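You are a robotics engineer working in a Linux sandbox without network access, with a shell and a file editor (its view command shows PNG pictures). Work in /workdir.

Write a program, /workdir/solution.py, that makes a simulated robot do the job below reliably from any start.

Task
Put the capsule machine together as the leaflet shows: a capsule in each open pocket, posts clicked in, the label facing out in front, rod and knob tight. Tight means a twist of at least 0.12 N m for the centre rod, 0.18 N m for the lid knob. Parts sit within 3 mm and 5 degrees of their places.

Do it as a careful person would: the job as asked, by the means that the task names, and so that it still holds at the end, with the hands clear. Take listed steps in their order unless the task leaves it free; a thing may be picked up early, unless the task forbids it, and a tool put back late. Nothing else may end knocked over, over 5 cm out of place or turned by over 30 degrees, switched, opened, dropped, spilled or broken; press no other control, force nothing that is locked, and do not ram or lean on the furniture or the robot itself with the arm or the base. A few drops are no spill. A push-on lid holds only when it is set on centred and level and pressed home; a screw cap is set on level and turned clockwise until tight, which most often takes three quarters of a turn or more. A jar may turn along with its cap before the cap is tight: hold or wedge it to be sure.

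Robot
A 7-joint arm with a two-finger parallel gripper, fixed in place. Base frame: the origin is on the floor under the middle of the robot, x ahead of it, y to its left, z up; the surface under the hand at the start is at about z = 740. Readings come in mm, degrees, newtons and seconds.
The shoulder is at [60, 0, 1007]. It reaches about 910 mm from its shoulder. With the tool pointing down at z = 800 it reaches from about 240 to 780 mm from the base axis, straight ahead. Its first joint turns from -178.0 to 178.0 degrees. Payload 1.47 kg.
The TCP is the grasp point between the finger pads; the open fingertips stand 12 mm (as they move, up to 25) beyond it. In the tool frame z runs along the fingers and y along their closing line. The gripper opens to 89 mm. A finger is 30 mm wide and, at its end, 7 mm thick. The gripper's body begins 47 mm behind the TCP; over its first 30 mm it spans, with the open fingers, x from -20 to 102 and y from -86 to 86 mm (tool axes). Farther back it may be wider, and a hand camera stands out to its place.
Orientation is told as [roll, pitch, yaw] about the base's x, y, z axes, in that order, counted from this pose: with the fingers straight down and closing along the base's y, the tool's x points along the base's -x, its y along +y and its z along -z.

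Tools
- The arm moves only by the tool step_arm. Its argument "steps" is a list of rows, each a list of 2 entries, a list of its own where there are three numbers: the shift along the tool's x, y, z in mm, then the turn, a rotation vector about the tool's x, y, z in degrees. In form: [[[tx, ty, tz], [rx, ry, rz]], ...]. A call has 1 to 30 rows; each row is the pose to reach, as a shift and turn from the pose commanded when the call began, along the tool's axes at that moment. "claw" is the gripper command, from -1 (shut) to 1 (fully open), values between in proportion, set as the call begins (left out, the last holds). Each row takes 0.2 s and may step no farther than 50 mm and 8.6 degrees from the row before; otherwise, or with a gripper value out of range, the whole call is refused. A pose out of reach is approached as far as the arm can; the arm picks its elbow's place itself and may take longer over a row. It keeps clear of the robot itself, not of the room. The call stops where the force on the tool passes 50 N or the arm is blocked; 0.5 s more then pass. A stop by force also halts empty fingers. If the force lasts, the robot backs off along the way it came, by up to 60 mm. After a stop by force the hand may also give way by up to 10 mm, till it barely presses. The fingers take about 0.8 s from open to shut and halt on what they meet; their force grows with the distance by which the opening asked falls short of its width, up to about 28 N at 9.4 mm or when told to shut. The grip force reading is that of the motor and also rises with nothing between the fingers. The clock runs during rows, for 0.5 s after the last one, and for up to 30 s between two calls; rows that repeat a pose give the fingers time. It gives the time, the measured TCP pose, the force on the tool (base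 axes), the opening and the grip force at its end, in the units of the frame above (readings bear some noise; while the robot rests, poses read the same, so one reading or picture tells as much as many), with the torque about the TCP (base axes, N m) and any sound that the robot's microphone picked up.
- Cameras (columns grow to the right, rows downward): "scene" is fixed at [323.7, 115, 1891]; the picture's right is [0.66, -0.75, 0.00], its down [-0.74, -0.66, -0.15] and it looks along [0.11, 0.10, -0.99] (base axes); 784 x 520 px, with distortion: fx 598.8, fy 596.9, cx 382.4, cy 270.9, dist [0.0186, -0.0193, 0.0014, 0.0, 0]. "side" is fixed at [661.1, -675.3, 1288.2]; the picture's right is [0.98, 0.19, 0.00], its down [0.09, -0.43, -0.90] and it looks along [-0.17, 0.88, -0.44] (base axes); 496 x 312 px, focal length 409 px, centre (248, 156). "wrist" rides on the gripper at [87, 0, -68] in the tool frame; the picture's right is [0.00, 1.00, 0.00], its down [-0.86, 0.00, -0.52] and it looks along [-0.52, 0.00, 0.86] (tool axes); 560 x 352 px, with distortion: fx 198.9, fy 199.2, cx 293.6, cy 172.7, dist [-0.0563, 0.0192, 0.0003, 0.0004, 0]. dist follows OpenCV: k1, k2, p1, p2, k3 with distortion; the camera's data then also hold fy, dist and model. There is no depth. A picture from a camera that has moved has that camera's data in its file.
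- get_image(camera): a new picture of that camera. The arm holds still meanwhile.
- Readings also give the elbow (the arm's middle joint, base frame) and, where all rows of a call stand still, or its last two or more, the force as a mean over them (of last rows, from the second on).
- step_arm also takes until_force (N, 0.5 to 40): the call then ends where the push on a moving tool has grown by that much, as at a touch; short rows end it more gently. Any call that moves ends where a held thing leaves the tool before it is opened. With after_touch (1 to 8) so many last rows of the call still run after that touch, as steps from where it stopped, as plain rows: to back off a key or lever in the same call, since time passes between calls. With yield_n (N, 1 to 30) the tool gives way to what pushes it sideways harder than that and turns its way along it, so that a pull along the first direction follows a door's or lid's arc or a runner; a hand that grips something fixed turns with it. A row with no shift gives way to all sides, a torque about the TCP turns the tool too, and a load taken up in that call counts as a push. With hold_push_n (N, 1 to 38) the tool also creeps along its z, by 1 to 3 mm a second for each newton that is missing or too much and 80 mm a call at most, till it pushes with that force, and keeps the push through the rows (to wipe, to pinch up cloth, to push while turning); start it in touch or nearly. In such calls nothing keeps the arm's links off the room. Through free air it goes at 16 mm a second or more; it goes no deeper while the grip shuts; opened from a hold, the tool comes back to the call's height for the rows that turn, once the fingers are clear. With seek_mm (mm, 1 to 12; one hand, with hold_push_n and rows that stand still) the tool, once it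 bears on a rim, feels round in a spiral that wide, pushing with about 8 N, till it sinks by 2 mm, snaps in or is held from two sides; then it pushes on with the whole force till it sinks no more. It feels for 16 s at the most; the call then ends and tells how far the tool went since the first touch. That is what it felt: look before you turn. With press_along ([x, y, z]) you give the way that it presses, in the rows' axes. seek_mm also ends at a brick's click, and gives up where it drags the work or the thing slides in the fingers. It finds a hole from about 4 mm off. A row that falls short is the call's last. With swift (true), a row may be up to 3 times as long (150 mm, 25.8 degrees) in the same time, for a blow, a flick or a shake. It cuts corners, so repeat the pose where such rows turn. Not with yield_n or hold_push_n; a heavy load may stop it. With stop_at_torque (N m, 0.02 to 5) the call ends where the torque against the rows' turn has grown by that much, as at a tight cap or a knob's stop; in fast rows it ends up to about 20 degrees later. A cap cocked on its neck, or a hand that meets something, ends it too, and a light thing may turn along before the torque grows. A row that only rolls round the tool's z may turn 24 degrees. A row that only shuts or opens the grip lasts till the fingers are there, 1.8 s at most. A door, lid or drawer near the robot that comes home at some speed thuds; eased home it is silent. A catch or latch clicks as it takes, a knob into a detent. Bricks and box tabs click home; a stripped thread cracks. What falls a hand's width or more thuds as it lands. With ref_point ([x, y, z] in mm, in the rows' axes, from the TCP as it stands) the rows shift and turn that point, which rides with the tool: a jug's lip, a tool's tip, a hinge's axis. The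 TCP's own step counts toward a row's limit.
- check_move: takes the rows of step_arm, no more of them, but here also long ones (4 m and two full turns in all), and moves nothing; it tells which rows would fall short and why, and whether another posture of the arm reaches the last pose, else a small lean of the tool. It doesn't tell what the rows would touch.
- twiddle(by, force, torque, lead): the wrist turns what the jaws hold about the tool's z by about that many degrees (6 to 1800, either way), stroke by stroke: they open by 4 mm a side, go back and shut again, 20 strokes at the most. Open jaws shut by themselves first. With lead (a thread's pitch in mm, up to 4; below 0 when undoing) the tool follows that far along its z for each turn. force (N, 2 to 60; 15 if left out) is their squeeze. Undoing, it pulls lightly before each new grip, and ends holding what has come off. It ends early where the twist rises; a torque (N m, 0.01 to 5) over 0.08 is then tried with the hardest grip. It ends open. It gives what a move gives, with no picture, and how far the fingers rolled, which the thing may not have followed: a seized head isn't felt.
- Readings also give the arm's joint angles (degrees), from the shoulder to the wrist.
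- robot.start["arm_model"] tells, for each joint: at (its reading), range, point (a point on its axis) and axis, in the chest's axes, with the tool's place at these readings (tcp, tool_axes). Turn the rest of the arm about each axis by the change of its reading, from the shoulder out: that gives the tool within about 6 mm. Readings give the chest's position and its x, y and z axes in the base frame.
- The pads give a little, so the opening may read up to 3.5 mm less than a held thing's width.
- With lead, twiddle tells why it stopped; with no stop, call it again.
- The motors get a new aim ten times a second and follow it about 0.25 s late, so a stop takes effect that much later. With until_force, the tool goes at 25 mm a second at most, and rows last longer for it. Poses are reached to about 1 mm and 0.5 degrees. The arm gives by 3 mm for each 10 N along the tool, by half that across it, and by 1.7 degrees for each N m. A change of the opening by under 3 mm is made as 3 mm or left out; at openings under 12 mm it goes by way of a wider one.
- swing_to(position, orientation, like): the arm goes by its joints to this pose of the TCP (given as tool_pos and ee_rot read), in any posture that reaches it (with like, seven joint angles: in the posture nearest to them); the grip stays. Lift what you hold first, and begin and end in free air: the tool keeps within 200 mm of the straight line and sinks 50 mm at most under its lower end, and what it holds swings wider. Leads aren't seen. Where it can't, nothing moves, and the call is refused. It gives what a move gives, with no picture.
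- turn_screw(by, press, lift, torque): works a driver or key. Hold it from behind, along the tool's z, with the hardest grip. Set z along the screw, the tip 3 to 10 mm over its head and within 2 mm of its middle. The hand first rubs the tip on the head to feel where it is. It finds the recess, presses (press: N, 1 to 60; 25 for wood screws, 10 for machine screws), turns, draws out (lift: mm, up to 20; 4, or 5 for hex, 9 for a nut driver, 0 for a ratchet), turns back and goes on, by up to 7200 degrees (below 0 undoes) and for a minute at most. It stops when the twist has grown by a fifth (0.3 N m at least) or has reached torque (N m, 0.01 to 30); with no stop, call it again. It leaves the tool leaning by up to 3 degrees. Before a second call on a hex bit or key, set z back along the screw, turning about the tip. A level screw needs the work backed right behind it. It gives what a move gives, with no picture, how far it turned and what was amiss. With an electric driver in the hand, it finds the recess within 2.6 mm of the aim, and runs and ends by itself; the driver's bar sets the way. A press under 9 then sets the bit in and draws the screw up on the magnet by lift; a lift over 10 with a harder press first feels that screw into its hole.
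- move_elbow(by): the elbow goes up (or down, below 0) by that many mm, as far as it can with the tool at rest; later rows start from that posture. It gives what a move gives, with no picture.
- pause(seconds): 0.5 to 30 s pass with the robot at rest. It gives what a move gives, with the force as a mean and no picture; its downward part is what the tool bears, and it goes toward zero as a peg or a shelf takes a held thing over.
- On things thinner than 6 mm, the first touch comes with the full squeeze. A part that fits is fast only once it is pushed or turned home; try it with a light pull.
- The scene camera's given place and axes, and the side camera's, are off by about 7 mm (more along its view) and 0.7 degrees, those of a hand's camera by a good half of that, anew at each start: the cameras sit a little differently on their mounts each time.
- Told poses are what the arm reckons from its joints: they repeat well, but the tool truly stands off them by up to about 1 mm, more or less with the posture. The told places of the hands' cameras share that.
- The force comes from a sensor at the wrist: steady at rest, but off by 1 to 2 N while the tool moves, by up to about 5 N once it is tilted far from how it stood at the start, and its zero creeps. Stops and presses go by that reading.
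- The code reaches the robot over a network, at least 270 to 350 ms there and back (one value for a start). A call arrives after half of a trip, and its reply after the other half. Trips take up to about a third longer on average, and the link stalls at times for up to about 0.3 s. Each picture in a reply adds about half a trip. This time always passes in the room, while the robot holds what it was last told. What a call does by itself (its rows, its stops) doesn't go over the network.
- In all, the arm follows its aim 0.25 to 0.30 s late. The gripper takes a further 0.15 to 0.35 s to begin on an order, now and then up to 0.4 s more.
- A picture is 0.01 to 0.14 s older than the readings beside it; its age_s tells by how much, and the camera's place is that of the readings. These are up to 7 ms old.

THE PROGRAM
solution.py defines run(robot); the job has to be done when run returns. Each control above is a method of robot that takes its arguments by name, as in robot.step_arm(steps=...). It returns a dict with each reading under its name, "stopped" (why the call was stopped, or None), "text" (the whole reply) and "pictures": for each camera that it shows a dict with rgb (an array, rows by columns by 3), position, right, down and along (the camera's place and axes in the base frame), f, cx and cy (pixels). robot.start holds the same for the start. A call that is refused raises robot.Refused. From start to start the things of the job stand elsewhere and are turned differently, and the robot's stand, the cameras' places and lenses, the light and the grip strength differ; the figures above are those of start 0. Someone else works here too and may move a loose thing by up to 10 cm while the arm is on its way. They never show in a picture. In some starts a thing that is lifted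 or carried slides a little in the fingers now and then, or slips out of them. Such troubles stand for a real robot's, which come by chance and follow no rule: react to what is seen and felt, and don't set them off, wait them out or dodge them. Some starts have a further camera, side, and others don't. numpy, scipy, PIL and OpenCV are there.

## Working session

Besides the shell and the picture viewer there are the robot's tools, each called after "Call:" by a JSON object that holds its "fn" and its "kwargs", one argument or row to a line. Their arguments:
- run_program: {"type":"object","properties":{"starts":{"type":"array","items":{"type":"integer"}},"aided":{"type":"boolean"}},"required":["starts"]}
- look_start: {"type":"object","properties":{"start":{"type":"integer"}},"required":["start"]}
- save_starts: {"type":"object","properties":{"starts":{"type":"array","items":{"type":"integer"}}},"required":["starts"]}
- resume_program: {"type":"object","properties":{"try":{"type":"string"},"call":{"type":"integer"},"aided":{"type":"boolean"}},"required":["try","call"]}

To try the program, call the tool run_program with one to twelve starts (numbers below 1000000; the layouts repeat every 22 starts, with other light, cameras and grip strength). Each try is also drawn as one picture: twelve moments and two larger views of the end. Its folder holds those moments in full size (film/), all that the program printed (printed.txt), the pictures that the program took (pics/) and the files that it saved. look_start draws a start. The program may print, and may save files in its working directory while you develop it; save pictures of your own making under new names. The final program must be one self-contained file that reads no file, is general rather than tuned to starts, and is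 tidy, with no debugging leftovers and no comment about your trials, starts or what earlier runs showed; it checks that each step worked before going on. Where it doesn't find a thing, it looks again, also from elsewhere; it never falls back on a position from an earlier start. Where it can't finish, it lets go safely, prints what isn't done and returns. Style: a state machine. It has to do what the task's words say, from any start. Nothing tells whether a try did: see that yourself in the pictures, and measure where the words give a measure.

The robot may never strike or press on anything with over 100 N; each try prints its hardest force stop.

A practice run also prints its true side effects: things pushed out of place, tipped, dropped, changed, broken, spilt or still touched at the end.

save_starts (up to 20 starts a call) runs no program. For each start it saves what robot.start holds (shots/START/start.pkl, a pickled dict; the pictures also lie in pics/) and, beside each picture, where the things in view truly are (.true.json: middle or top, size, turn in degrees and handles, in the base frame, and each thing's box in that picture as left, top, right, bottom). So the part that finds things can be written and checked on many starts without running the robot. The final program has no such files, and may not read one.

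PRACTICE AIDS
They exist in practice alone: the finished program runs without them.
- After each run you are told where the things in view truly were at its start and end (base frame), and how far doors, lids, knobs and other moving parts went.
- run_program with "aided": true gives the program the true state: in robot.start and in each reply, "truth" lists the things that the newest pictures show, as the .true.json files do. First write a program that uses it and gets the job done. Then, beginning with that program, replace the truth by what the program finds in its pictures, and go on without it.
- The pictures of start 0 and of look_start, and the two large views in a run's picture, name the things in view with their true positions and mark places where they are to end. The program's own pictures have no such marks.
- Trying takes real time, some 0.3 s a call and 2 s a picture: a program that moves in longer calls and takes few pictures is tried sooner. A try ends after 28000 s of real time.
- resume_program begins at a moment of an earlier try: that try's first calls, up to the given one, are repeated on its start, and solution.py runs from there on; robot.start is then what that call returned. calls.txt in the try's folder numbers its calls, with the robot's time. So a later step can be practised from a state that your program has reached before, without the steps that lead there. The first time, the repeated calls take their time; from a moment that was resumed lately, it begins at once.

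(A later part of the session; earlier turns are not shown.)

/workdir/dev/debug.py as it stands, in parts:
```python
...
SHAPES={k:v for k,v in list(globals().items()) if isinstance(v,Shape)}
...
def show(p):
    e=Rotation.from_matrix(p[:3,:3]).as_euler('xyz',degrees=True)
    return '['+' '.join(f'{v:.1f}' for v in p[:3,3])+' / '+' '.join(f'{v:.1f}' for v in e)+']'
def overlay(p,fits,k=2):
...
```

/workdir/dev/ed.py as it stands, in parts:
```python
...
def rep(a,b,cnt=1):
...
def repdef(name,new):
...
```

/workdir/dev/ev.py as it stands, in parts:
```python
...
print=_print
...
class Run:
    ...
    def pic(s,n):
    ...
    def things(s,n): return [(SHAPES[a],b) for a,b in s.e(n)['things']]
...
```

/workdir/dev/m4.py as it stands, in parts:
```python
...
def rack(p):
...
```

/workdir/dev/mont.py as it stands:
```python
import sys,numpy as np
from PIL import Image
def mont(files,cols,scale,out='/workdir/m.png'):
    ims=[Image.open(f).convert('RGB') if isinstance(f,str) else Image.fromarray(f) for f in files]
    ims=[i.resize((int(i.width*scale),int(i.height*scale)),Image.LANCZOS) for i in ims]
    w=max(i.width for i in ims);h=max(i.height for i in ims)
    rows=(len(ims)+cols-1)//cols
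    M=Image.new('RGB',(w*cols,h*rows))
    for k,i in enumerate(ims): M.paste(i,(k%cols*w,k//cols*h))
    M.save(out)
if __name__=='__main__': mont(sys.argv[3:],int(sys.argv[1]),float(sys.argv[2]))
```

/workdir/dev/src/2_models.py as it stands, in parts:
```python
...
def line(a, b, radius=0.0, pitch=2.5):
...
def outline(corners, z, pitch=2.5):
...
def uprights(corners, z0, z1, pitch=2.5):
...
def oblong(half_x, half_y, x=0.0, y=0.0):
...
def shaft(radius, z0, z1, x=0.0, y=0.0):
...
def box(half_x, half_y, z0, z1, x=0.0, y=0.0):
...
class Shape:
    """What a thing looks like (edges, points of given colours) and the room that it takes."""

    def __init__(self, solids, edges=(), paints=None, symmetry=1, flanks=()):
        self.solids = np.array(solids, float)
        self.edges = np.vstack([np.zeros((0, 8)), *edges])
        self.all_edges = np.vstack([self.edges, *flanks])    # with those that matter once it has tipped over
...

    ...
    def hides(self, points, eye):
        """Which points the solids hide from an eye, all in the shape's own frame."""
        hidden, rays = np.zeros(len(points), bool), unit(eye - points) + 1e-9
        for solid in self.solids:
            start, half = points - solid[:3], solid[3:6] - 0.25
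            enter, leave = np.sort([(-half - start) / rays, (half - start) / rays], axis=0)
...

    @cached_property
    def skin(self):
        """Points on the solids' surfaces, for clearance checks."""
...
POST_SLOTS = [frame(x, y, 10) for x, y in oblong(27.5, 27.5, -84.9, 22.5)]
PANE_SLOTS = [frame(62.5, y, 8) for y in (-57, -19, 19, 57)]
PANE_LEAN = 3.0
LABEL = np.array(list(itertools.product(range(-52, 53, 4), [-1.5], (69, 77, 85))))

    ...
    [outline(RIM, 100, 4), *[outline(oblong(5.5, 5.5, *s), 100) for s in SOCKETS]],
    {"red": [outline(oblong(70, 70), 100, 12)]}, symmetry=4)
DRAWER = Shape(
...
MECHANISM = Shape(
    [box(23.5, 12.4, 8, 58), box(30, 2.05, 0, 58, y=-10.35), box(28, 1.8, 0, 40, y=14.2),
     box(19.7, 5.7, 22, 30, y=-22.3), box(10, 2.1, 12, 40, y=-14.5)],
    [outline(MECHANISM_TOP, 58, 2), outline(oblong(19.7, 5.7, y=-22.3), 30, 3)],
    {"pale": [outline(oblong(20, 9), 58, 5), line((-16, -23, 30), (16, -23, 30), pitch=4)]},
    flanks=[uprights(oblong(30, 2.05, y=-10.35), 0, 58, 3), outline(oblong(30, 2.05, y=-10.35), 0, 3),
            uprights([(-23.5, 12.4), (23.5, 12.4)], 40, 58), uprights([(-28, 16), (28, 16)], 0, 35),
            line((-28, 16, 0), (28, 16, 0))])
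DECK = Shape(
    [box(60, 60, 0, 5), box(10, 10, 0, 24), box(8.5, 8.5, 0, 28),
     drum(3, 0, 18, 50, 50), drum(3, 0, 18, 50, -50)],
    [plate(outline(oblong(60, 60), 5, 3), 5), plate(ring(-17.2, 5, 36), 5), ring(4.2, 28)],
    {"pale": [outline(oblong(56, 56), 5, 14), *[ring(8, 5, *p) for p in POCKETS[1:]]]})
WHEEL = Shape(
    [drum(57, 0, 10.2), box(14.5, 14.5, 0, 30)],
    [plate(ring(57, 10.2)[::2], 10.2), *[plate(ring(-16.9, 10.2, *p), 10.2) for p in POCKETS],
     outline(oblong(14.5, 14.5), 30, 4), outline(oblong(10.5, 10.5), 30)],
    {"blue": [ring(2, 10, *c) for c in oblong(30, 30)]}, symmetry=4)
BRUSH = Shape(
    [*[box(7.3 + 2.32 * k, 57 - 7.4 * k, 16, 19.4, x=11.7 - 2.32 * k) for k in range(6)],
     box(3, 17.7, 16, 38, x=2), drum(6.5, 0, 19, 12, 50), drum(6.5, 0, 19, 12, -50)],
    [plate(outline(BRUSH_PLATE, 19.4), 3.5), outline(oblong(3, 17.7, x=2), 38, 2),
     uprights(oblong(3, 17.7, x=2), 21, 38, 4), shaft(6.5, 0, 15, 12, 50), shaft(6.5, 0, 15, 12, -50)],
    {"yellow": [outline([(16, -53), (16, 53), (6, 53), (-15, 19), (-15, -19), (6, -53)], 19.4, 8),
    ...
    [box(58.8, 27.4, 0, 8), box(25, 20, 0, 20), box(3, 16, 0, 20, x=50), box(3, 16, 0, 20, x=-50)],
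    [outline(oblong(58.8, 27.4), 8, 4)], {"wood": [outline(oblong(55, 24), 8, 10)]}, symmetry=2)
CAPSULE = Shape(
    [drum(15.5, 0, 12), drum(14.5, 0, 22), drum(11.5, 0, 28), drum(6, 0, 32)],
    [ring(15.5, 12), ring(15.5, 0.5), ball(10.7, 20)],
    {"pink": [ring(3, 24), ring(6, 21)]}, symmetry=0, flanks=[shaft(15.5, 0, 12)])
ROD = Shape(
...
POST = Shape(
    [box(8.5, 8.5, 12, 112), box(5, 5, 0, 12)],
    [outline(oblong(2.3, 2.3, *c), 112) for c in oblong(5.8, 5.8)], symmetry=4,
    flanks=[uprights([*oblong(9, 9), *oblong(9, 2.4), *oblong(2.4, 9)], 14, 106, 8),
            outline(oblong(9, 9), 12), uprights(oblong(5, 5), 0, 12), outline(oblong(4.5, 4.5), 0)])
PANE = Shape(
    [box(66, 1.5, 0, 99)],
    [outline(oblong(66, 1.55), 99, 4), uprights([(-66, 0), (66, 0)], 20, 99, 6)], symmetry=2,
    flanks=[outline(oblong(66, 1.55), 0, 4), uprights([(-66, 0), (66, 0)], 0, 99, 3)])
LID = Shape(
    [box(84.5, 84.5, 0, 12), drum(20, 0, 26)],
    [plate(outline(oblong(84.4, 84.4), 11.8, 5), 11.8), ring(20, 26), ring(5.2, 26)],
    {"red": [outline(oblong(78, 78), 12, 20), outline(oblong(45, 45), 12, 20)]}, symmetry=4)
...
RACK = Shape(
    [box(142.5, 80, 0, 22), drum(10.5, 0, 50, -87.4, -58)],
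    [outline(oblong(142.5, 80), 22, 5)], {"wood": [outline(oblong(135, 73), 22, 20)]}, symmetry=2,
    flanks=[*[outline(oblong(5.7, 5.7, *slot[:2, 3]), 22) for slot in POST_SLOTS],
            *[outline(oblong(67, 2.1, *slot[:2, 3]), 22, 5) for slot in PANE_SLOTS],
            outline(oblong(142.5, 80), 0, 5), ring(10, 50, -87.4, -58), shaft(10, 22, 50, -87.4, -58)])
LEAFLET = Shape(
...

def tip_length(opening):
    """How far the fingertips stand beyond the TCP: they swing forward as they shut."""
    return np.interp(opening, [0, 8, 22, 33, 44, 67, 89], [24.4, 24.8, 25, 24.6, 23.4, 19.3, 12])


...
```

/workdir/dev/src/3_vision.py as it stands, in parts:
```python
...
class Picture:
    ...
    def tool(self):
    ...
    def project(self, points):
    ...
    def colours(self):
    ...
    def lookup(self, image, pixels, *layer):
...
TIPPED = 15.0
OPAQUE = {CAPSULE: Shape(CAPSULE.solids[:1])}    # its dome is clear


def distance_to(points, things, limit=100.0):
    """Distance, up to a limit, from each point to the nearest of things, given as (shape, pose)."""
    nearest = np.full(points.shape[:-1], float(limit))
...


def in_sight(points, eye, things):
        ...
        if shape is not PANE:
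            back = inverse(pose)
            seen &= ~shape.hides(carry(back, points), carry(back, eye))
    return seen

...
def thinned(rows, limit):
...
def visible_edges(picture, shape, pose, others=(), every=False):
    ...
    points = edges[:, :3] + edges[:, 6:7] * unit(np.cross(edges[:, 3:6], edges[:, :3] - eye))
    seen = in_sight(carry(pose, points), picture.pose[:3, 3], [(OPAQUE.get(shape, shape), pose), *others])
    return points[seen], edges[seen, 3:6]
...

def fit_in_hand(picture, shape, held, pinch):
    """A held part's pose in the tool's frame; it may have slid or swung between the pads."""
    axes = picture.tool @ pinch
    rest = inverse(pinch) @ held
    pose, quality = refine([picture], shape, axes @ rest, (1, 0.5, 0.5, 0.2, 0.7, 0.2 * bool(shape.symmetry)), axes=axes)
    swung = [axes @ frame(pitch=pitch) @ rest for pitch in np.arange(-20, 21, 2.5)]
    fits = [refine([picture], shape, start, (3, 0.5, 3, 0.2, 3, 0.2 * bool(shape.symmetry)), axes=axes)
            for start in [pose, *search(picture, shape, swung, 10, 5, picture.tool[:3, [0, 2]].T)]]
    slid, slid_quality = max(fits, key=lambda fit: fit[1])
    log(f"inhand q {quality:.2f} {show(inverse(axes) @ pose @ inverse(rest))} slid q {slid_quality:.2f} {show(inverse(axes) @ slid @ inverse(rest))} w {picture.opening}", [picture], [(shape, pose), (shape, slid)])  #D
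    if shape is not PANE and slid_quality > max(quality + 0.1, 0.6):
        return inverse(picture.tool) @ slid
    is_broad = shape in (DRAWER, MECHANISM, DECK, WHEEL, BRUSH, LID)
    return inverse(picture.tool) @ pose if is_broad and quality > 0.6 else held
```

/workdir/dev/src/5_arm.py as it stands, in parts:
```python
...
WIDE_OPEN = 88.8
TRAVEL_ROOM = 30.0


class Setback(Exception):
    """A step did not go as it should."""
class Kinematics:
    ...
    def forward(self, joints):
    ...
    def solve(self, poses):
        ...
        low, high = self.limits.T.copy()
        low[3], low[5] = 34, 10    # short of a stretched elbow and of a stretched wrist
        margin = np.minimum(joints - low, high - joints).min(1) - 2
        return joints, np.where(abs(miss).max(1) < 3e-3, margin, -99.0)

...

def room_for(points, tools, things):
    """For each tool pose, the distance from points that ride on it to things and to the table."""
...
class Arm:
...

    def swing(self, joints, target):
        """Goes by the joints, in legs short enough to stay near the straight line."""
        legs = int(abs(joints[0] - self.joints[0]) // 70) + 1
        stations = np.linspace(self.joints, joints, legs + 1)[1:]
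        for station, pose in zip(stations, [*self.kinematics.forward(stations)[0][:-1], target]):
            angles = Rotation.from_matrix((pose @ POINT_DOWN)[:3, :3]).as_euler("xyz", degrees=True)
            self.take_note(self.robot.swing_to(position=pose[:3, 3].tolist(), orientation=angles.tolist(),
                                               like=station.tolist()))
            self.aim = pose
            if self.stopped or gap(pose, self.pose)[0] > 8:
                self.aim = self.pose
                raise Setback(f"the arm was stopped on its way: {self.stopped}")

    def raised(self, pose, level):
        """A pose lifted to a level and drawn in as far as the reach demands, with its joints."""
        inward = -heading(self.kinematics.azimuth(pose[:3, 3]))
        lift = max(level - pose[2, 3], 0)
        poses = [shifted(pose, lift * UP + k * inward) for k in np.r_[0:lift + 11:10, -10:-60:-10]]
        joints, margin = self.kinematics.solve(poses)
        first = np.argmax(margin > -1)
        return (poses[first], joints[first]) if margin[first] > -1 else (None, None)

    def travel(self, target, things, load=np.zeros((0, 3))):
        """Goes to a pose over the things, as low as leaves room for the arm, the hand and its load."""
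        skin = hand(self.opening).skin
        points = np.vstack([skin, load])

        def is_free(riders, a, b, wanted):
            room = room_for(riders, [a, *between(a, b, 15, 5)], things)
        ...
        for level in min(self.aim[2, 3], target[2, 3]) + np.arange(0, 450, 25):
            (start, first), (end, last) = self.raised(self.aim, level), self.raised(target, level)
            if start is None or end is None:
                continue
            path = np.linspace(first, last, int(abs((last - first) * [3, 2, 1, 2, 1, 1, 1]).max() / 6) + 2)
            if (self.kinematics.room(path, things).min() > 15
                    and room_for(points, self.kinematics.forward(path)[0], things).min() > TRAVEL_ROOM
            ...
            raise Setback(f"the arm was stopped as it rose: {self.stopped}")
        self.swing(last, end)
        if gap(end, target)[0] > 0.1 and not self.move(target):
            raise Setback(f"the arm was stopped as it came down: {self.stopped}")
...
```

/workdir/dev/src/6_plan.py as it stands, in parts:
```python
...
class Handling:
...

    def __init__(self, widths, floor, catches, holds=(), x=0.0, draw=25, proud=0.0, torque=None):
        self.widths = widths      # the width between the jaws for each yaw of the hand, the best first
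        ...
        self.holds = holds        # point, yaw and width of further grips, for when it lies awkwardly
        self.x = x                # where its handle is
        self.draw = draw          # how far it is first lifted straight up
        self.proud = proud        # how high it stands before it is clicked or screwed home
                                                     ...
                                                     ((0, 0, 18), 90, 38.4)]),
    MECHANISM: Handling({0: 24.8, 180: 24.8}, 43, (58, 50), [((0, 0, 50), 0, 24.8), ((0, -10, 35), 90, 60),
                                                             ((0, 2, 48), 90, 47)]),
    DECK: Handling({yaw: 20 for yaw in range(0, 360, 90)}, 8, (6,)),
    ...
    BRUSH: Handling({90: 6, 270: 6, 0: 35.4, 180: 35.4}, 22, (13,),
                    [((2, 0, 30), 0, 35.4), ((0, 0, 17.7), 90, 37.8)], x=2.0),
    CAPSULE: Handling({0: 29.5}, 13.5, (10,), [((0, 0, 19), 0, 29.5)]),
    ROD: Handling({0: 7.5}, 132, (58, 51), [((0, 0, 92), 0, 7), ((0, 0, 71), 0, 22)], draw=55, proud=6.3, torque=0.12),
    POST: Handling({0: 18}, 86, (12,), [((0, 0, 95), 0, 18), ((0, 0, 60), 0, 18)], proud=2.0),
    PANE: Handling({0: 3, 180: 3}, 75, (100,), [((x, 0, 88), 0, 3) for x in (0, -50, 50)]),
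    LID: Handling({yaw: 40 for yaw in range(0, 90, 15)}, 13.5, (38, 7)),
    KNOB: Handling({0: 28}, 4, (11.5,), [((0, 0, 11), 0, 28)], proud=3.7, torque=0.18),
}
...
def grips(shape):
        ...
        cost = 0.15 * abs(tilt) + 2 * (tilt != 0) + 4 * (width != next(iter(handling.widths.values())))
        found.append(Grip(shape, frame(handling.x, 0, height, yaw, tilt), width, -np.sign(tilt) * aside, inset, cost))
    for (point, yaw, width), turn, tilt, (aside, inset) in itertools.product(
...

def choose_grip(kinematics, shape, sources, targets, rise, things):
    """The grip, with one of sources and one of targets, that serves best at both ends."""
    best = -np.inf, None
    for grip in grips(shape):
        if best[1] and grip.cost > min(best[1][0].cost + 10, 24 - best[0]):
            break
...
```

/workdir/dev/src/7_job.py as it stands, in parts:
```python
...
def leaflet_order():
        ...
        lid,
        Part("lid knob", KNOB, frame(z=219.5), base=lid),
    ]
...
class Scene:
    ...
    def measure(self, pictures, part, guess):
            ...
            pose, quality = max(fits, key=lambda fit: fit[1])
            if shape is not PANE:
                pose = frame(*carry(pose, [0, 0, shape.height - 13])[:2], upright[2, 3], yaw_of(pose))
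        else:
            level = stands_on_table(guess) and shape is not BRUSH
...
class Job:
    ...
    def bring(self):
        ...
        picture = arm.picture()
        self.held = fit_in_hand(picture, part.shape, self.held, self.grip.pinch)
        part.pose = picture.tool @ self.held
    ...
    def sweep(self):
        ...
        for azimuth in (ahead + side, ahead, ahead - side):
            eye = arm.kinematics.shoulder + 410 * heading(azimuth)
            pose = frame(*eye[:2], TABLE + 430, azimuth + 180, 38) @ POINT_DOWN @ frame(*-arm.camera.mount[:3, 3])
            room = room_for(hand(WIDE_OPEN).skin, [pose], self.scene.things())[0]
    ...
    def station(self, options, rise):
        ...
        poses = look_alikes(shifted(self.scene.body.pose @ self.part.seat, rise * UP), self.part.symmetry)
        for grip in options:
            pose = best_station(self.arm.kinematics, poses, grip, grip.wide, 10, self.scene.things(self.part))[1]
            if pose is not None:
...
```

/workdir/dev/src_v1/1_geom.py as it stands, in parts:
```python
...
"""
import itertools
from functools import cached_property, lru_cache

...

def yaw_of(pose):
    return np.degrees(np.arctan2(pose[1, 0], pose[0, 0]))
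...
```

```bash
cd /workdir; cat runs/*/trace.txt | grep -o "\(stopped\|short\|fell\)[^|]*" | sed 's/[0-9.]\+/N/g' | cut -c1-150 | sort | uniq -c | sort -rn | head -12
cd dev; cp -r src src_v2; python3 - <<'E'
from ed import *
rep('import itertools\n','import copy\nimport itertools\nimport warnings\n')
rep('''symmetry=1, flanks=()):
        self.solids = np.array(solids, float)
''','''symmetry=1, flanks=(), opaque=None):
        self.solids = np.array(solids, float)
        self.opaque = self.solids[:opaque]    # the others are clear
''')
rep('''        for solid in self.solids:
            start, half = points''','''        for solid in self.opaque:
            start, half = points''')
rep('''    @cached_property
    def skin(self):''','''    def drawn_as(self, *edges):
        other = copy.copy(self)
        other.edges = other.all_edges = np.vstack(edges)
        return other

    @cached_property
    def skin(self):''')
rep("OPAQUE = {CAPSULE: Shape(CAPSULE.solids[:1])}    # its dome is clear\n","")
rep("(OPAQUE.get(shape, shape), pose)","(shape, pose)")
rep('''        if shape is not PANE:
            back = inverse(pose)
            seen &= ~shape.hides(carry(back, points), carry(back, eye))''','''        back = inverse(pose)
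        seen &= ~shape.hides(carry(back, points), carry(back, eye))''')
rep("flanks=[shaft(15.5, 0, 12)])","flanks=[shaft(15.5, 0, 12)], opaque=1)")
rep("uprights([(-66, 0), (66, 0)], 0, 99, 3)])","uprights([(-66, 0), (66, 0)], 0, 99, 3)], opaque=0)")
rep('''{"red": [outline(oblong(70, 70), 100, 12)]}, symmetry=4)''','''{"red": [outline(oblong(70, 70), 100, 12)]}, symmetry=4,
    flanks=[outline(oblong(80, 80), 0, 4), uprights([*oblong(80, 80), *oblong(61, 61)], 0, 100, 4)])''')
rep("box(28, 1.8, 0, 40, y=14.2),","box(28.5, 1.95, 0, 45, y=14.35),")
rep("box(10, 2.1, 12, 40, y=-14.5)]","box(8, 2.1, 18, 34, y=-14.5)]")
rep('''uprights([(-23.5, 12.4), (23.5, 12.4)], 40, 58), uprights([(-28, 16), (28, 16)], 0, 35),
            line((-28, 16, 0), (28, 16, 0))])''','''uprights([(-23.5, 12.4), (23.5, 12.4)], 45, 58), uprights([(-28.5, 16.3), (28.5, 16.3)], 0, 44),
            *[line((-28.5, 16.3, z), (28.5, 16.3, z)) for z in (0, 44)]])''')
rep('''8, 10)]}, symmetry=2)
CAPSULE''','''8, 10)]}, symmetry=2,
    flanks=[outline(oblong(58.8, 27.4), 0, 4)])
CAPSULE''')
rep("*oblong(9, 2.4), *oblong(2.4, 9)], 14, 106, 8),\n            outline(oblong(9, 9), 12),","*oblong(9, 2), *oblong(2, 9)], 14, 106, 8),\n            outline(oblong(9, 9), 11.5),")
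rep('''

def tip_length(''','''SLOTTED_RACK = RACK.drawn_as(RACK.edges, *SLOT_EDGES)
IN_HAND = {POST: POST.drawn_as(POST.edges, outline(oblong(9, 9), 10.5, 0.6))}


def tip_length(''')
rep('''    flanks=[*[outline(oblong(5.7, 5.7, *slot[:2, 3]), 22) for slot in POST_SLOTS],
            *[outline(oblong(67, 2.1, *slot[:2, 3]), 22, 5) for slot in PANE_SLOTS],
            outline(oblong(142.5, 80), 0, 5), ring''','''    flanks=[*SLOT_EDGES, outline(oblong(142.5, 80), 0, 5), ring''')
rep("PANE_LEAN = 3.0\n",'''SLOT_EDGES = [*[outline(oblong(5.7, 5.7, *slot[:2, 3]), 22) for slot in POST_SLOTS],
              *[outline(oblong(67, 2.1, *slot[:2, 3]), 22, 5) for slot in PANE_SLOTS]]
PANE_LEAN = 4.0
''')
repdef('fit_in_hand','''
def fit_in_hand(picture, shape, held, pinch):
    """A held part's pose in the tool's frame.

    One view tells little along its line of sight. So a move between the pads is believed only
    where it fits far better than none, and a slide downward most readily."""
    drawn, gripped, axes = IN_HAND.get(shape, shape), picture.tool @ held, picture.tool @ pinch
    axes = axes @ frame(pitch=np.degrees(np.arctan2(axes[2, 0], axes[2, 2])))

    def fit(start, across, down, swing):
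        spread = (across, 0.5, down, 0.2, swing, 0.2 * bool(shape.symmetry))
        pose, quality = refine([picture], drawn, start, spread, axes=axes)
        change = inverse(axes) @ pose @ inverse(gripped) @ axes
        return pose, quality - abs(np.r_[change[[0, 2], 3], turn_of(change)[1]]) @ [0.02, 0.004, 0.008]

    pose, worth = fit(gripped, 1, 0.5, 0.7)
    swung = [axes @ frame(pitch=pitch) @ inverse(axes) @ gripped for pitch in range(-30, 31, 2)]
    fits = [fit(start, 0.5 + across, 2, 1.5) for across in (0, 1) for starts in ([gripped], swung)
            for start in search(picture, drawn, starts, 13, 3, (axes[:3, [0, 2]] * [across, 1]).T)]
    slid, slid_worth = max(fits, key=lambda entry: entry[1])
    log(f"inhand q {worth:.2f} {show(inverse(axes) @ pose @ inverse(gripped) @ axes)} slid q {slid_worth:.2f} {show(inverse(axes) @ slid @ inverse(gripped) @ axes)} w {picture.opening}", [picture], [(shape, pose), (shape, slid)])  #D
    if shape is not PANE and slid_worth > max(worth + 0.15, 0.5):
        return inverse(picture.tool) @ slid
    return inverse(picture.tool) @ pose if shape.symmetry and shape is not PANE and worth > 0.55 else held
''')
E
cat > t7.py <<'E'
from ev import *
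import ev
def log(*a): pass
ev.log=log
rng=np.random.default_rng(0);res={}
for s in sys.argv[2:]:
    R=Run(f'{sys.argv[1]}_start{s}');seen=set()
    for e in R.ev:
        if e['tag']!='inhand' or e['part'] in seen or e['fits'][0][0]=='PANE': continue
        seen.add(e['part']);p=R.pic(e['n']);name=e['fits'][0][0];sh=SHAPES[name];true=p.tool@e['held'];ax=p.tool@e['pinch']
        hx=unit(np.cross(p.tool[:3,1],UP))
        for k,(dx,dz,sw) in enumerate(((0,0,0),(0,4,0),(0,8,0),(0,5,4),(6,0,0))):
            prior=shifted(ax@frame(pitch=sw)@inverse(ax)@true,dz*UP+dx*hx)
            got=p.tool@fit_in_hand(p,sh,inverse(p.tool)@prior,e['pinch']);d=(got-true)[:3,3]
            res.setdefault((name,k),[]).append((d@hx,d[2]))
for name in dict.fromkeys(n for n,k in res):
    print(name,' | '.join(f"x {np.mean(np.array(res[name,k])[:,0]):.1f} {np.percentile(abs(np.array(res[name,k])[:,0]),[70,100]).round(1)} z {abs(np.array(res[name,k])[:,1]).max():.1f}" for k in range(5)))
print(np.array(res['POST',0])[:,0].round(1))
E
time python3 t7.py 015 8 11 12 15 18
```

```text
    651 stopped in row N: TOUCH
     16 stopped in row N: the torque grew by the amount asked; the commanded pose is now the measured one
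     10 stopped: the twist at the wrist rose to the torque asked for
     10 stopped in row N: TOUCH; the commanded pose now lies on the row's line, as far along as the tool got
      8 stopped: it turns too hard, or the strokes slip, at about N N m
      4 stopped in row N: the held thing left the tool; the commanded pose is now the measured one
      4 stopped in row N: it sank and bears again, or is held from two sides; the commanded pose is now the measured one
      2 stopped in row N: the held thing left the tool; the commanded pose is now the measured oneN swing_to {} -> t N [N, -N, N] [N, N, N] F [N, -N, N] M [N,
      1 stopped: the held thing left the tool; the commanded pose is now the measured one
      1 stopped in row N: the held thing left the tool; the commanded pose is now the measured oneN swing_to {} -> t N [N, N, N] [-N, N, -N] F [-N, -N, -N] M 
      1 short: row N (row N: the arm would meet the robot's body; short by N mm and N degrees; no clear posture reaches the last pose from here; it does with 
DRAWER x -1.5 [2.2 2.5] z 1.2 | x -1.9 [2.4 2.5] z 4.0 | x -0.9 [2.1 2.5] z 2.3 | x -2.9 [3.2 3.3] z 4.9 | x -0.9 [4.4 6.6] z 2.7
DECK x -0.1 [0.4 0.4] z 0.5 | x -0.1 [0.4 0.4] z 0.6 | x -0.1 [0.4 0.4] z 0.5 | x -0.1 [0.4 0.4] z 0.5 | x -0.1 [0.4 0.4] z 0.5
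WHEEL x -0.1 [0.4 0.5] z 0.6 | x -0.1 [0.4 0.5] z 0.6 | x -0.1 [0.5 0.6] z 0.6 | x -0.1 [0.5 0.5] z 0.6 | x -0.1 [0.5 0.5] z 0.6
BRUSH x 0.5 [0.7 0.8] z 0.6 | x 0.5 [1.1 1.2] z 4.1 | x 0.6 [0.6 0.9] z 2.9 | x -0.4 [0.9 2.9] z 5.0 | x 1.5 [2.2 3.3] z 3.2
CAPSULE x 0.0 [0. 0.] z 0.0 | x 0.0 [0. 0.] z 4.0 | x -0.2 [0.2 1.6] z 8.0 | x -0.5 [0.8 1.6] z 5.0 | x 4.4 [6. 6.] z 9.2
ROD x -0.0 [0. 0.] z 0.0 | x -0.0 [0. 0.] z 4.0 | x -0.1 [0.  0.4] z 8.0 | x -8.2 [10.2 10.2] z 5.4 | x 2.6 [6.  6.4] z 2.8
POST x -0.2 [0.6 2.6] z 4.9 | x -1.8 [2.1 3.5] z 4.5 | x -1.7 [3.2 4. ] z 8.6 | x -3.9 [4.8 9.7] z 9.3 | x 1.7 [3.8 6.6] z 8.7
LID x -0.1 [0.1 0.2] z 0.9 | x -0.1 [0.1 0.3] z 1.0 | x -0.1 [0.1 0.3] z 1.0 | x -0.1 [0.1 0.3] z 1.0 | x -0.1 [0.1 0.3] z 1.0
KNOB x 0.0 [0. 0.] z 0.0 | x 0.2 [0.2 1.2] z 0.9 | x 0.0 [0.1 0.1] z 1.0 | x -1.1 [0.7 3.5] z 2.4 | x 7.1 [7.3 7.5] z 4.9
[-0.6 -0.9 -0.2 -0.5 -0.6  0.1 -0.7 -2.6 -0.2 -0.   0.1 -0.5  0.2  1.1  0.2  0.1  0.7  0.4]
real	2m13.183s
user	2m11.189s
sys	0m0.642s
```

```bash
cd /workdir/dev; python3 - <<'E'
from ed import *
rep("IN_HAND = {POST: POST.drawn_as(POST.edges, outline(oblong(9, 9), 10.5, 0.6))}\n","")
rep("outline(oblong(9, 9), 11.5),","outline(oblong(9, 9), 11, 2),")
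repdef('fit_in_hand','''
def fit_in_hand(picture, shape, held, pinch, doubt=1.0):
    """A held part's pose in the tool's frame.

    One view tells little along its line of sight. So a move between the pads is believed only
    where it fits clearly better than none, and a slide downward most readily."""
    gripped, axes = picture.tool @ held, picture.tool @ pinch
    axes = axes @ frame(pitch=np.degrees(np.arctan2(axes[2, 0], axes[2, 2])))
    is_broad = shape in (MECHANISM, DECK, WHEEL, BRUSH, LID)
    crosswise = abs(shape.all_edges[:, 3:6] @ held[1, :3]) > 0.5
    drawn = shape if is_broad else shape.drawn_as(shape.all_edges[crosswise & (shape.all_edges[:, 6] == 0)])

    def fit(start, across, down, swing, cost):
        spread = (across, 0.5, down, 0.2, swing, 0.2 * bool(shape.symmetry))
        pose, quality = refine([picture], drawn, start, spread, axes=axes, reaches=(2, 1.5, 1.2))
        change = inverse(axes) @ pose @ inverse(gripped) @ axes
        cost += abs(np.r_[change[[0, 2], 3], turn_of(change)[1]]) @ [0.02, 0.004, 0.008]
        return pose, quality - doubt * cost

    pose, worth = fit(gripped, 1, 0.5, 0.7, 0) if is_broad else fit(gripped, 0.3, 0.3, 0.1, 0)
    swung = [axes @ frame(pitch=pitch) @ inverse(axes) @ gripped for pitch in range(-30, 31)]
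    fits = [fit(start, 0.3 + across, 2, swing, 0.05 + 0.1 * max(across, swing))
            for across, (starts, swing) in itertools.product((0, 1), (([gripped], 0.1), (swung, 1)))
            for start in search(picture, drawn, starts, 12, 4, (axes[:3, [0, 2]] * [across, 1]).T)]
    slid, slid_worth = max(fits, key=lambda entry: entry[1], default=(pose, 0))
    log(f"inhand q {worth:.2f} {show(inverse(axes) @ pose @ inverse(gripped) @ axes)} slid q {slid_worth:.2f} {show(inverse(axes) @ slid @ inverse(gripped) @ axes)} w {picture.opening}", [picture], [(shape, pose), (shape, slid)])  #D
    if shape is not PANE and slid_worth > max(worth, 0.45):
        return inverse(picture.tool) @ slid
    return inverse(picture.tool) @ pose if is_broad and worth > 0.55 else held
''')
E
time python3 t7.py 015 8 11 12 15 18 | grep -v "DECK\|WHEEL\|LID"
```

```text
DRAWER x -1.9 [2.4 3.1] z 2.7 | x -2.2 [2.4 3.5] z 3.2 | x -2.4 [3.1 3.4] z 9.0 | x -2.4 [2.5 4.2] z 3.0 | x 2.9 [ 5.6 19.1] z 11.0
BRUSH x 0.4 [0.5 0.7] z 2.2 | x 0.0 [0.4 1.1] z 4.1 | x 0.3 [0.3 0.4] z 2.2 | x -0.6 [1.8 2.2] z 3.1 | x 0.6 [0.6 1. ] z 2.5
CAPSULE x -0.0 [0.  0.1] z 1.3 | x 0.1 [0.  1.4] z 4.0 | x -0.0 [0.  0.6] z 8.0 | x -0.5 [1.3 1.7] z 2.4 | x 5.3 [6.  6.3] z 13.0
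ROD x 2.1 [3.9 5.4] z 3.2 | x 1.0 [0.1 4.6] z 2.9 | x 0.6 [0.1 2.6] z 1.6 | x -1.9 [ 9.2 10.2] z 9.4 | x 3.7 [5.9 6. ] z 10.3
POST x -0.3 [0.6 2. ] z 3.9 | x -0.3 [0.7 2.9] z 4.6 | x -0.4 [0.6 2.8] z 4.6 | x -1.3 [ 0.8 11.4] z 4.7 | x 1.2 [1.8 9.1] z 6.3
KNOB x 0.0 [0. 0.] z 0.0 | x -0.0 [0.1 0.1] z 0.9 | x -0.1 [0.1 0.6] z 0.9 | x -0.4 [0.9 1. ] z 1.1 | x 0.2 [1.1 1.2] z 0.9
[-0.7 -1.1 -0.1 -0.7  0.  -0.  -0.7 -2.  -0.2  0.   0.  -0.6  0.  -0.1  0.  -0.   0.   0. ]
real	2m54.924s
user	2m46.301s
sys	0m0.786s
```

```bash
cd /workdir/dev; python3 - <<'E'
from ev import *
ims=[]
for s,n in ((8,501),(11,227),(18,228),(8,25),(11,25)):
    R=Run(f'015_start{s}');p=R.pic(n);e=R.e(n);sh=SHAPES[e['fits'][0][0]]
    im=overlay(p,[(sh.drawn_as(sh.all_edges),p.tool@e['held'])],4)
    ims.append(im[4*95:4*290,4*255:4*332])
mont(ims,5,1)
E
```

```text
(no output)
```

View /workdir/m.png

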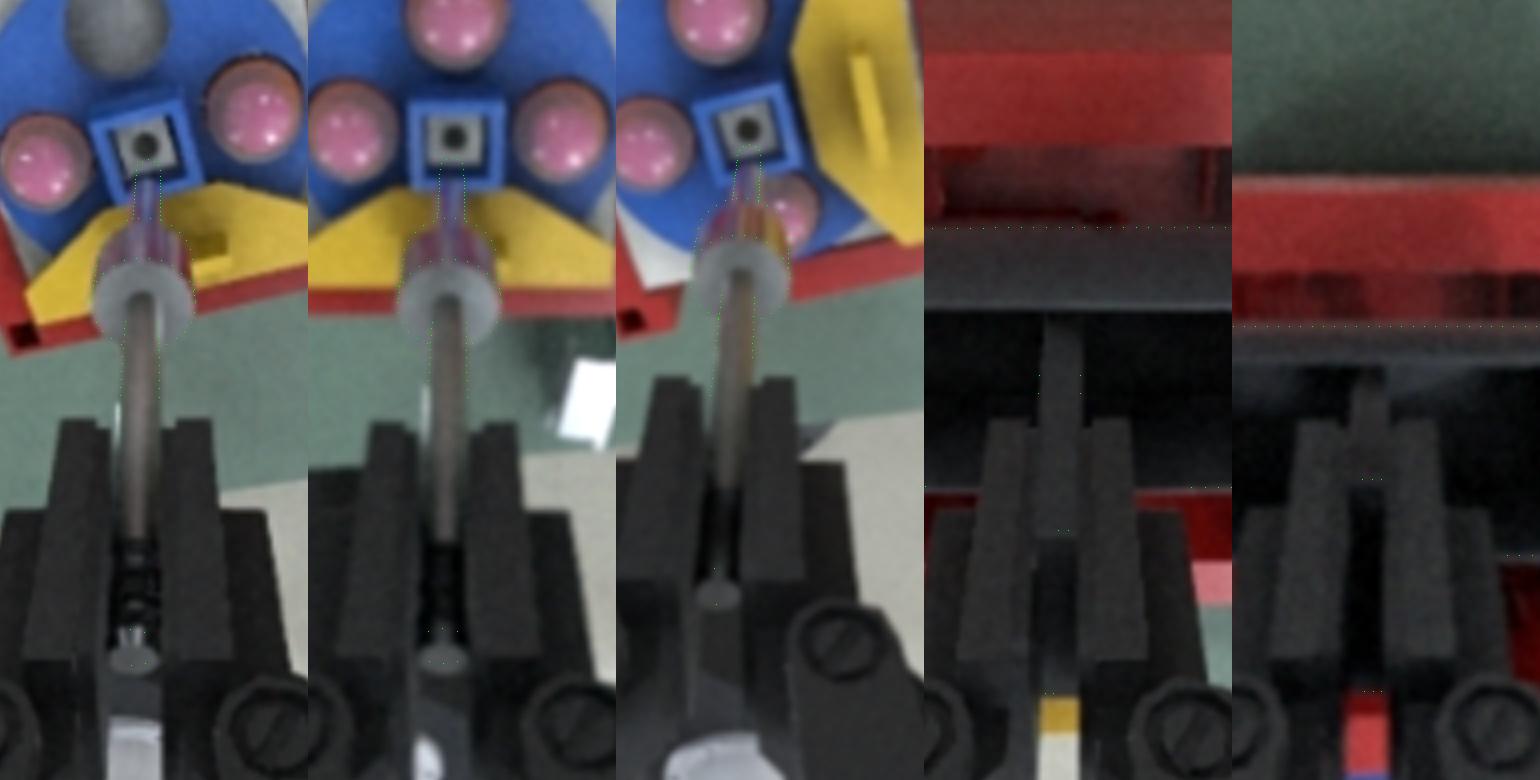

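```bash
cd /workdir; for r in runs/01[0-5]_*; do [ -f $r/log.txt ] && sed -n '/=== centre rod/,/=== post/p' $r/log.txt | grep " sunk" | awk '{printf "%s ", $5}'; done; echo; cd dev; python3 - <<'E'
from ed import *
rep("def fit_in_hand(picture, shape, held, pinch, doubt=1.0):","def fit_in_hand(picture, shape, held, pinch, doubt):")
rep("0.05 + 0.1 * max(across, swing))","0.03 + 0.12 * max(across, swing))")
# ---- arm
rep("        low[3], low[5] = 34, 10    # short of a stretched elbow and of a stretched wrist\n",
    "        low[[1, 3, 5]] = -38, 34, 10    # short of the robot's body, of a stretched elbow and wrist\n")
repdef('swing','''
    def swing(self, joints, target):
        """Goes by the joints, in legs short enough to stay near the straight line."""
        legs = int(abs(joints[0] - self.joints[0]) // 70) + 1
        stations = np.linspace(self.joints, joints, legs + 1)[1:]
        for station, pose in zip(stations, [*self.kinematics.forward(stations)[0][:-1], target]):
            try:
                self.call("swing_to", position=pose[:3, 3].tolist(), orientation=angles_of(pose @ POINT_DOWN),
                          like=station.tolist())
            except self.robot.Refused:
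                return False
            if self.stopped or gap(pose, self.pose)[0] > 8:
                return False
            self.aim = pose
        return True

    def glide(self, joints, target):
        """Goes the way of a swing, but gently, row by row."""
        first = self.posture_at(self.aim)
        poses = [*self.kinematics.forward(joint_path(first, joints))[0][1:-1], target]
        return self.follow([row for a, b in zip([self.aim, *poses], poses) for row in between(a, b, 35, 8)])

    def posture_at(self, pose):
        """Joint angles for a pose near the present one."""
        (joints,), (margin,) = self.kinematics.solve([pose])
        joints[6] += 360 * np.round((self.joints[6] - joints[6]) / 360)
        return joints if margin > UNREACHED else self.joints
''')
rep("margin, -99.0)","margin, UNREACHED)")
rep("TRAVEL_ROOM = 30.0\n","TRAVEL_ROOM = 30.0\nUNREACHED = -999.0\n")
rep('''def room_for(points''','''def joint_path(first, last):
    return np.linspace(first, last, int(abs((last - first) * [3, 2, 1, 2, 1, 1, 1]).max() / 7) + 2)


def room_for(points''')
rep('''def yaw_of(pose):''','''def angles_of(pose):
    with warnings.catch_warnings():
        warnings.simplefilter("ignore")    # with the hand level, roll and yaw are not unique
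        return Rotation.from_matrix(pose[:3, :3]).as_euler("xyz", degrees=True).tolist()


def yaw_of(pose):''')
rep('''        first = np.argmax(margin > -1)
        return (poses[first], joints[first]) if margin[first] > -1 else (None, None)''','''        reached = margin > np.clip(self.kinematics.solve([pose])[1][0] - 2, UNREACHED, -1)
        first = np.argmax(reached)
        return (poses[first], joints[first]) if reached[first] else (None, None)''')
rep('''            (start, first), (end, last) = self.raised(self.aim, level), self.raised(target, level)
            if start is None or end is None:
                continue
            path = np.linspace(first, last, int(abs((last - first) * [3, 2, 1, 2, 1, 1, 1]).max() / 6) + 2)
''','''            start, (end, last) = self.raised(self.aim, level)[0], self.raised(target, level)
            if start is None or end is None:
                continue
            path = joint_path(self.posture_at(start), last)
''')
rep('''        self.swing(last, end)
''','''        usual, other = (self.glide, self.swing) if self.gripped else (self.swing, self.glide)
        if not usual(last, end) and ("force" in self.stopped or "blocked" in self.stopped or not other(last, end)):
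            raise Setback(f"the arm was stopped on its way: {self.stopped}")
''')
rep("eye = arm.kinematics.shoulder + 410 * heading(azimuth)","eye = arm.kinematics.shoulder + 475 * heading(azimuth)")
rep("TABLE + 430, azimuth + 180, 38)","TABLE + 440, azimuth + 180, 33)")
# ---- handling
rep("holds=(), x=0.0, draw","holds=(), handle=(0, 0), draw")
rep("        self.x = x                # where its handle is\n","        self.handle = handle      # where on it the fingers meet\n")
rep("frame(handling.x, 0, height","frame(*handling.handle, height")
rep("37.8)], x=2.0)","37.8)], handle=(2, 0))")
rep('''Handling({0: 24.8, 180: 24.8}, 43, (58, 50), [((0, 0, 50), 0, 24.8), ((0, -10, 35), 90, 60),
                                                             ((0, 2, 48), 90, 47)]),''','''Handling({0: 28.6, 180: 28.6}, 36, (58, 50),
                        [((0, 2, 42), 0, 28.6), ((0, 0, 32), 90, 59), ((0, -10, 35), 90, 60)], handle=(0, 2)),''')
rep("[((0, 0, 95), 0, 18), ((0, 0, 60), 0, 18)]","[((0, 0, z), 0, 18) for z in (95, 60, 35)]")
rep("proud=3.7","proud=4.4");rep("4, (11.5,)","4, (12.4,)");rep("frame(z=219.5)","frame(z=218.6)")
rep("def choose_grip(kinematics, shape, sources,","def choose_grip(kinematics, shape, options, sources,")
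rep("    for grip in grips(shape):\n        if best[1]","    for grip in options:\n        if best[1]")
rep('"""The grip, with one of sources and one of targets, that serves best at both ends."""','"""Of some grips, the one that serves best at both ends, with its source and target."""')
s=open('src/6_plan.py').read().rstrip('\n')+'''


def fingertips_on(shape):
    """The shut fingers set on a part's top, upright or leaning on one corner."""
    return [Grip(shape, frame(z=shape.height, pitch=tilt), 0, -15 * np.sign(tilt))
            for tilt in sorted(range(-40, 41, 5), key=abs)]


# ---------------------------------------------------------------- a pane that lies flat
# It is wider than the jaws open. So its foot is laid against a side of the rack, and one pad lifts
# its top edge till both fingers get round it. A wall's frame has its y axis pointing into the rack.

RAISED_PANE = frame(roll=35)
RAISING_OPENING = 26.0
RAISING_WAY = [(97.5, 1, 8), (96, 6, 15), (94, 15, 30), (82, 38, 35)]    # distance, elevation, lean of the pad


def walls(rack):
    return [rack @ frame(yaw=yaw) @ frame(offset, -distance)
            for yaw, distance, offsets in ((0, 80, (0, -50, 50)), (180, 80, (0, -50, 50)),
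                                           (90, 142.5, (0,)), (270, 142.5, (0,))) for offset in offsets]


def laid_at(wall, pane, distance):
    """The pose of a flat pane, with the same side up, whose foot lies at a distance from a wall."""
    return wall @ frame(0, -distance, 1.5, roll=90) @ frame(yaw=180 * (pane[2, 1] < 0))


def raising_pose(wall, tool, distance, elevation, lean):
    """The hand, turned like tool, with the tip of its outer pad at a distance and elevation from a wall's foot."""
    side = np.sign(tool[:3, 1] @ wall[:3, 1])
    return (wall @ frame(roll=-elevation) @ frame(y=-distance, roll=elevation + lean) @ frame(yaw=90 - 90 * side)
            @ POINT_DOWN @ frame(0, side * RAISING_OPENING / 2, -tip_length(RAISING_OPENING)))


def sliding_way(shape, start, goal, via):
    """Poses of a part that slides to a point, turns there and slides on to a goal."""
    middle, end = carry(start, shape.middle), carry(goal, shape.middle)
    turn = yaw_of(goal @ inverse(start))
    corners = [frame(*middle[:2]), frame(*via[:2]), frame(*via[:2], yaw=turn), frame(*end[:2], yaw=turn)]
    way = [pose for a, b in zip(corners, corners[1:]) for pose in between(a, b, 10, 5)]
    return np.array([corners[0], *way]) @ inverse(corners[0]) @ start


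def hindrance(shape, way, things):
    """How long a sliding way is and how much of it leads through things, tall ones above all."""
    points = np.array([carry(pose, thinned(shape.skin, 80)) for pose in way])
    total = len(way)
    for height, weight in ((3, 10), (28, 50)):
        points[..., 2] = TABLE + height
        total += weight * (distance_to(points, things, 5).min(1) < 3).sum()
    return total
'''
open('src/6_plan.py','w').write(s)
E
sed -i "s/    e=Rotation.from_matrix(p\[:3,:3\]).as_euler('xyz',degrees=True)/    e=angles_of(p)/" debug.py
python3 - <<'E'
from ev import *
# rack accuracy from close pictures; colours of label
for s,ns in ((12,(422,424)),(15,(801,803)),(8,(669,671)),(11,(531,533)),(18,(475,477))):
    R=Run(f'015_start{s}');ps=[R.pic(n) for n in ns];th=R.things(ns[0]);rack=[b for a,b in th if a is RACK][0];oth=[t for t in th if t[0] is not RACK]
    a,q=refine(ps,RACK,rack,(4,4,0,0,0,1),oth,reaches=(5,3,2,1.5,1.2));b,q2=refine(ps,RACK.drawn_as(*SLOT_EDGES[:4]),a,(4,4,0,0,0,.2),oth);c,q3=refine(ps,RACK.drawn_as(*SLOT_EDGES[4:]),a,(4,4,0,0,0,.2),oth)
    print(s,show(inverse(rack)@a),round(q,2),show(inverse(a)@b),round(q2,2),show(inverse(a)@c),round(q3,2))
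R=Run('015_start8');pane=R.e(671)['fits'][0][1]
for n in (687,691,788,786):
    p=R.pic(n);px=p.project(carry(pane,LABEL));c=p.lookup(p.rgb,px);h=cv2.cvtColor(c[None],cv2.COLOR_RGB2HSV)[0]
    print(n,round(unit(p.pose[:3,3]-carry(pane,[0,0,77]))@pane[:3,1],2),np.percentile(h,[10,50,90],axis=0).T.round(2).tolist(),{k:round(float(p.lookup(p.colours[k],px).mean()),2) for k in('yellow','red','orange','wood')})
E
```

```text
8.6 6.2 6.7 6.3 6.4 6.8 6.9 6.6 
12 [1.1 3.7 0.0 / 0.0 0.0 -0.1] 0.86 [-0.2 -0.5 0.0 / 0.0 0.0 0.0] 0.32 [0.3 0.4 0.0 / 0.0 0.0 0.2] 0.55
15 [1.0 -1.2 0.0 / 0.0 0.0 0.9] 1.0 [-0.4 -0.0 0.0 / 0.0 0.0 0.0] 1.0 [-0.1 -0.1 0.0 / 0.0 0.0 0.0] 0.88
8 [1.3 -1.0 0.0 / 0.0 0.0 -0.3] 0.96 [-0.5 0.0 0.0 / 0.0 0.0 -0.0] 0.94 [0.2 0.4 0.0 / 0.0 0.0 -0.0] 0.89
11 [0.3 -1.6 0.0 / 0.0 0.0 -0.3] 0.9 [-0.4 -0.0 0.0 / 0.0 0.0 0.0] 1.0 [-0.1 0.3 0.0 / 0.0 0.0 0.0] 0.77
18 [-0.1 0.7 0.0 / 0.0 0.0 -0.1] 0.96 [-0.5 -0.2 0.0 / 0.0 0.0 0.0] 0.99 [0.1 -0.1 0.0 / 0.0 0.0 0.0] 0.92
687 0.26 [[30.97, 32.89, 35.41], [0.34, 0.39, 0.41], [1.07, 1.15, 1.29]] {'yellow': 0.0, 'red': 0.0, 'orange': 0.0, 'wood': 0.99}
691 -0.12 [[38.81, 41.45, 43.87], [0.17, 0.18, 0.21], [0.9, 0.94, 0.97]] {'yellow': 0.0, 'red': 0.0, 'orange': 0.0, 'wood': 0.17}
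788 0.61 [[56.37, 159.22, 180.76], [0.13, 0.16, 0.36], [0.95, 1.06, 1.15]] {'yellow': 0.0, 'red': 0.0, 'orange': 0.0, 'wood': 0.0}
786 0.81 [[59.26, 76.17, 179.58], [0.12, 0.23, 0.33], [1.0, 1.06, 1.32]] {'yellow': 0.0, 'red': 0.0, 'orange': 0.0, 'wood': 0.0}
```

```bash
cd /workdir; grep -E "^(72[0-4]) " runs/015_start8/trace.txt | sed 's/ q \[[^]]*\]//' | cut -c1-250; cd dev; python3 - <<'E'
from ev import *
R=Run('015_start8')
for n in (671,719,737):
    T=R.e(n)['truth'];T=T['things'] if isinstance(T,dict) else T
    rack=[b for a,b in R.things(n) if a is RACK][0]
    print(n,[(t['name'][0],carry(inverse(rack),t['centre']).round(1).tolist(),t['tilt']) for t in T if 'pane' in t['name']])
p=R.e(719)['fits'][0][1];print(carry(inverse(rack)@p,[[0,0,49.5],[0,0,99]]))
E
```

```text
720 step_arm {'steps': (1, [[0.0, 0.0, 0.0], [0.0, -0.0, -0.0]]), 'claw': -0.572072072072072} -> t 1473.8 [279.6, 548.7, 921.3] [-0.1, 0.0, -149.0] F [-0.2, -0.3, -0.2] M [0.02, -0.02, 0.01] w 19.6 mean force: [-0.29, -0.12, -0.01]
721 step_arm {'steps': (2, [[15.084, 10.248, 38.423], [5.004, 0.01, 0.366]])} -> t 1475.1 [297.8, 547.9, 884.1] [-4.8, 0.2, -149.5] F [-0.1, -0.1, 0.1] M [0.01, 0.0, 0.01] w 19.6 
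722 step_arm {'steps': (9, [[0.0, -0.0, 36.0], [-0.0, 0.0, 0.0]]), 'until_force': 6} -> t 1477.3 [296.8, 549.8, 865.8] [-4.7, 0.1, -149.5] F [-0.3, -0.5, 0.5] M [0.0, 0.02, 0.0] w 19.6 stopped in row 7: TOUCH
723 step_arm {'steps': (1, [[0.0, 0.0, 0.0], [0.0, 0.0, 0.0]]), 'claw': -0.4009009009009008} -> t 1478.8 [296.9, 549.8, 866.2] [-4.7, 0.2, -149.5] F [-0.3, -0.1, 0.8] M [-0.01, -0.03, 0.01] w 26.5 mean force: [-0.21, -0.2, 0.42]
724 step_arm {'steps': (4, [[0.035, -1.639, -64.933], [0.0, 0.0, -0.0]])} -> t 1480.5 [299.3, 546.0, 930.3] [-4.8, 0.2, -149.5] F [0.0, -0.3, -0.2] M [0.02, 0.01, 0.01] w 26.5 
671 [('p', [64.7, 52.7, 57.0], 4), ('p', [64.8, 14.2, 57.0], 4), ('p', [64.5, -23.1, 57.0], 4), ('f', [64.6, -61.6, 57.0], 4)]
719 [('p', [64.7, 52.7, 57.0], 4), ('p', [64.8, 14.2, 57.0], 4), ('p', [64.5, -23.1, 57.0], 4), ('f', [64.8, -53.6, 57.0], 7)]
737 [('p', [64.7, 52.7, 57.0], 4), ('p', [64.8, 14.2, 57.0], 4), ('p', [64.5, -23.1, 57.0], 4), ('f', [64.8, -53.6, 57.0], 7)]
[[ 64.18 -22.3   57.31]
 [ 64.16 -26.62 106.62]]
```

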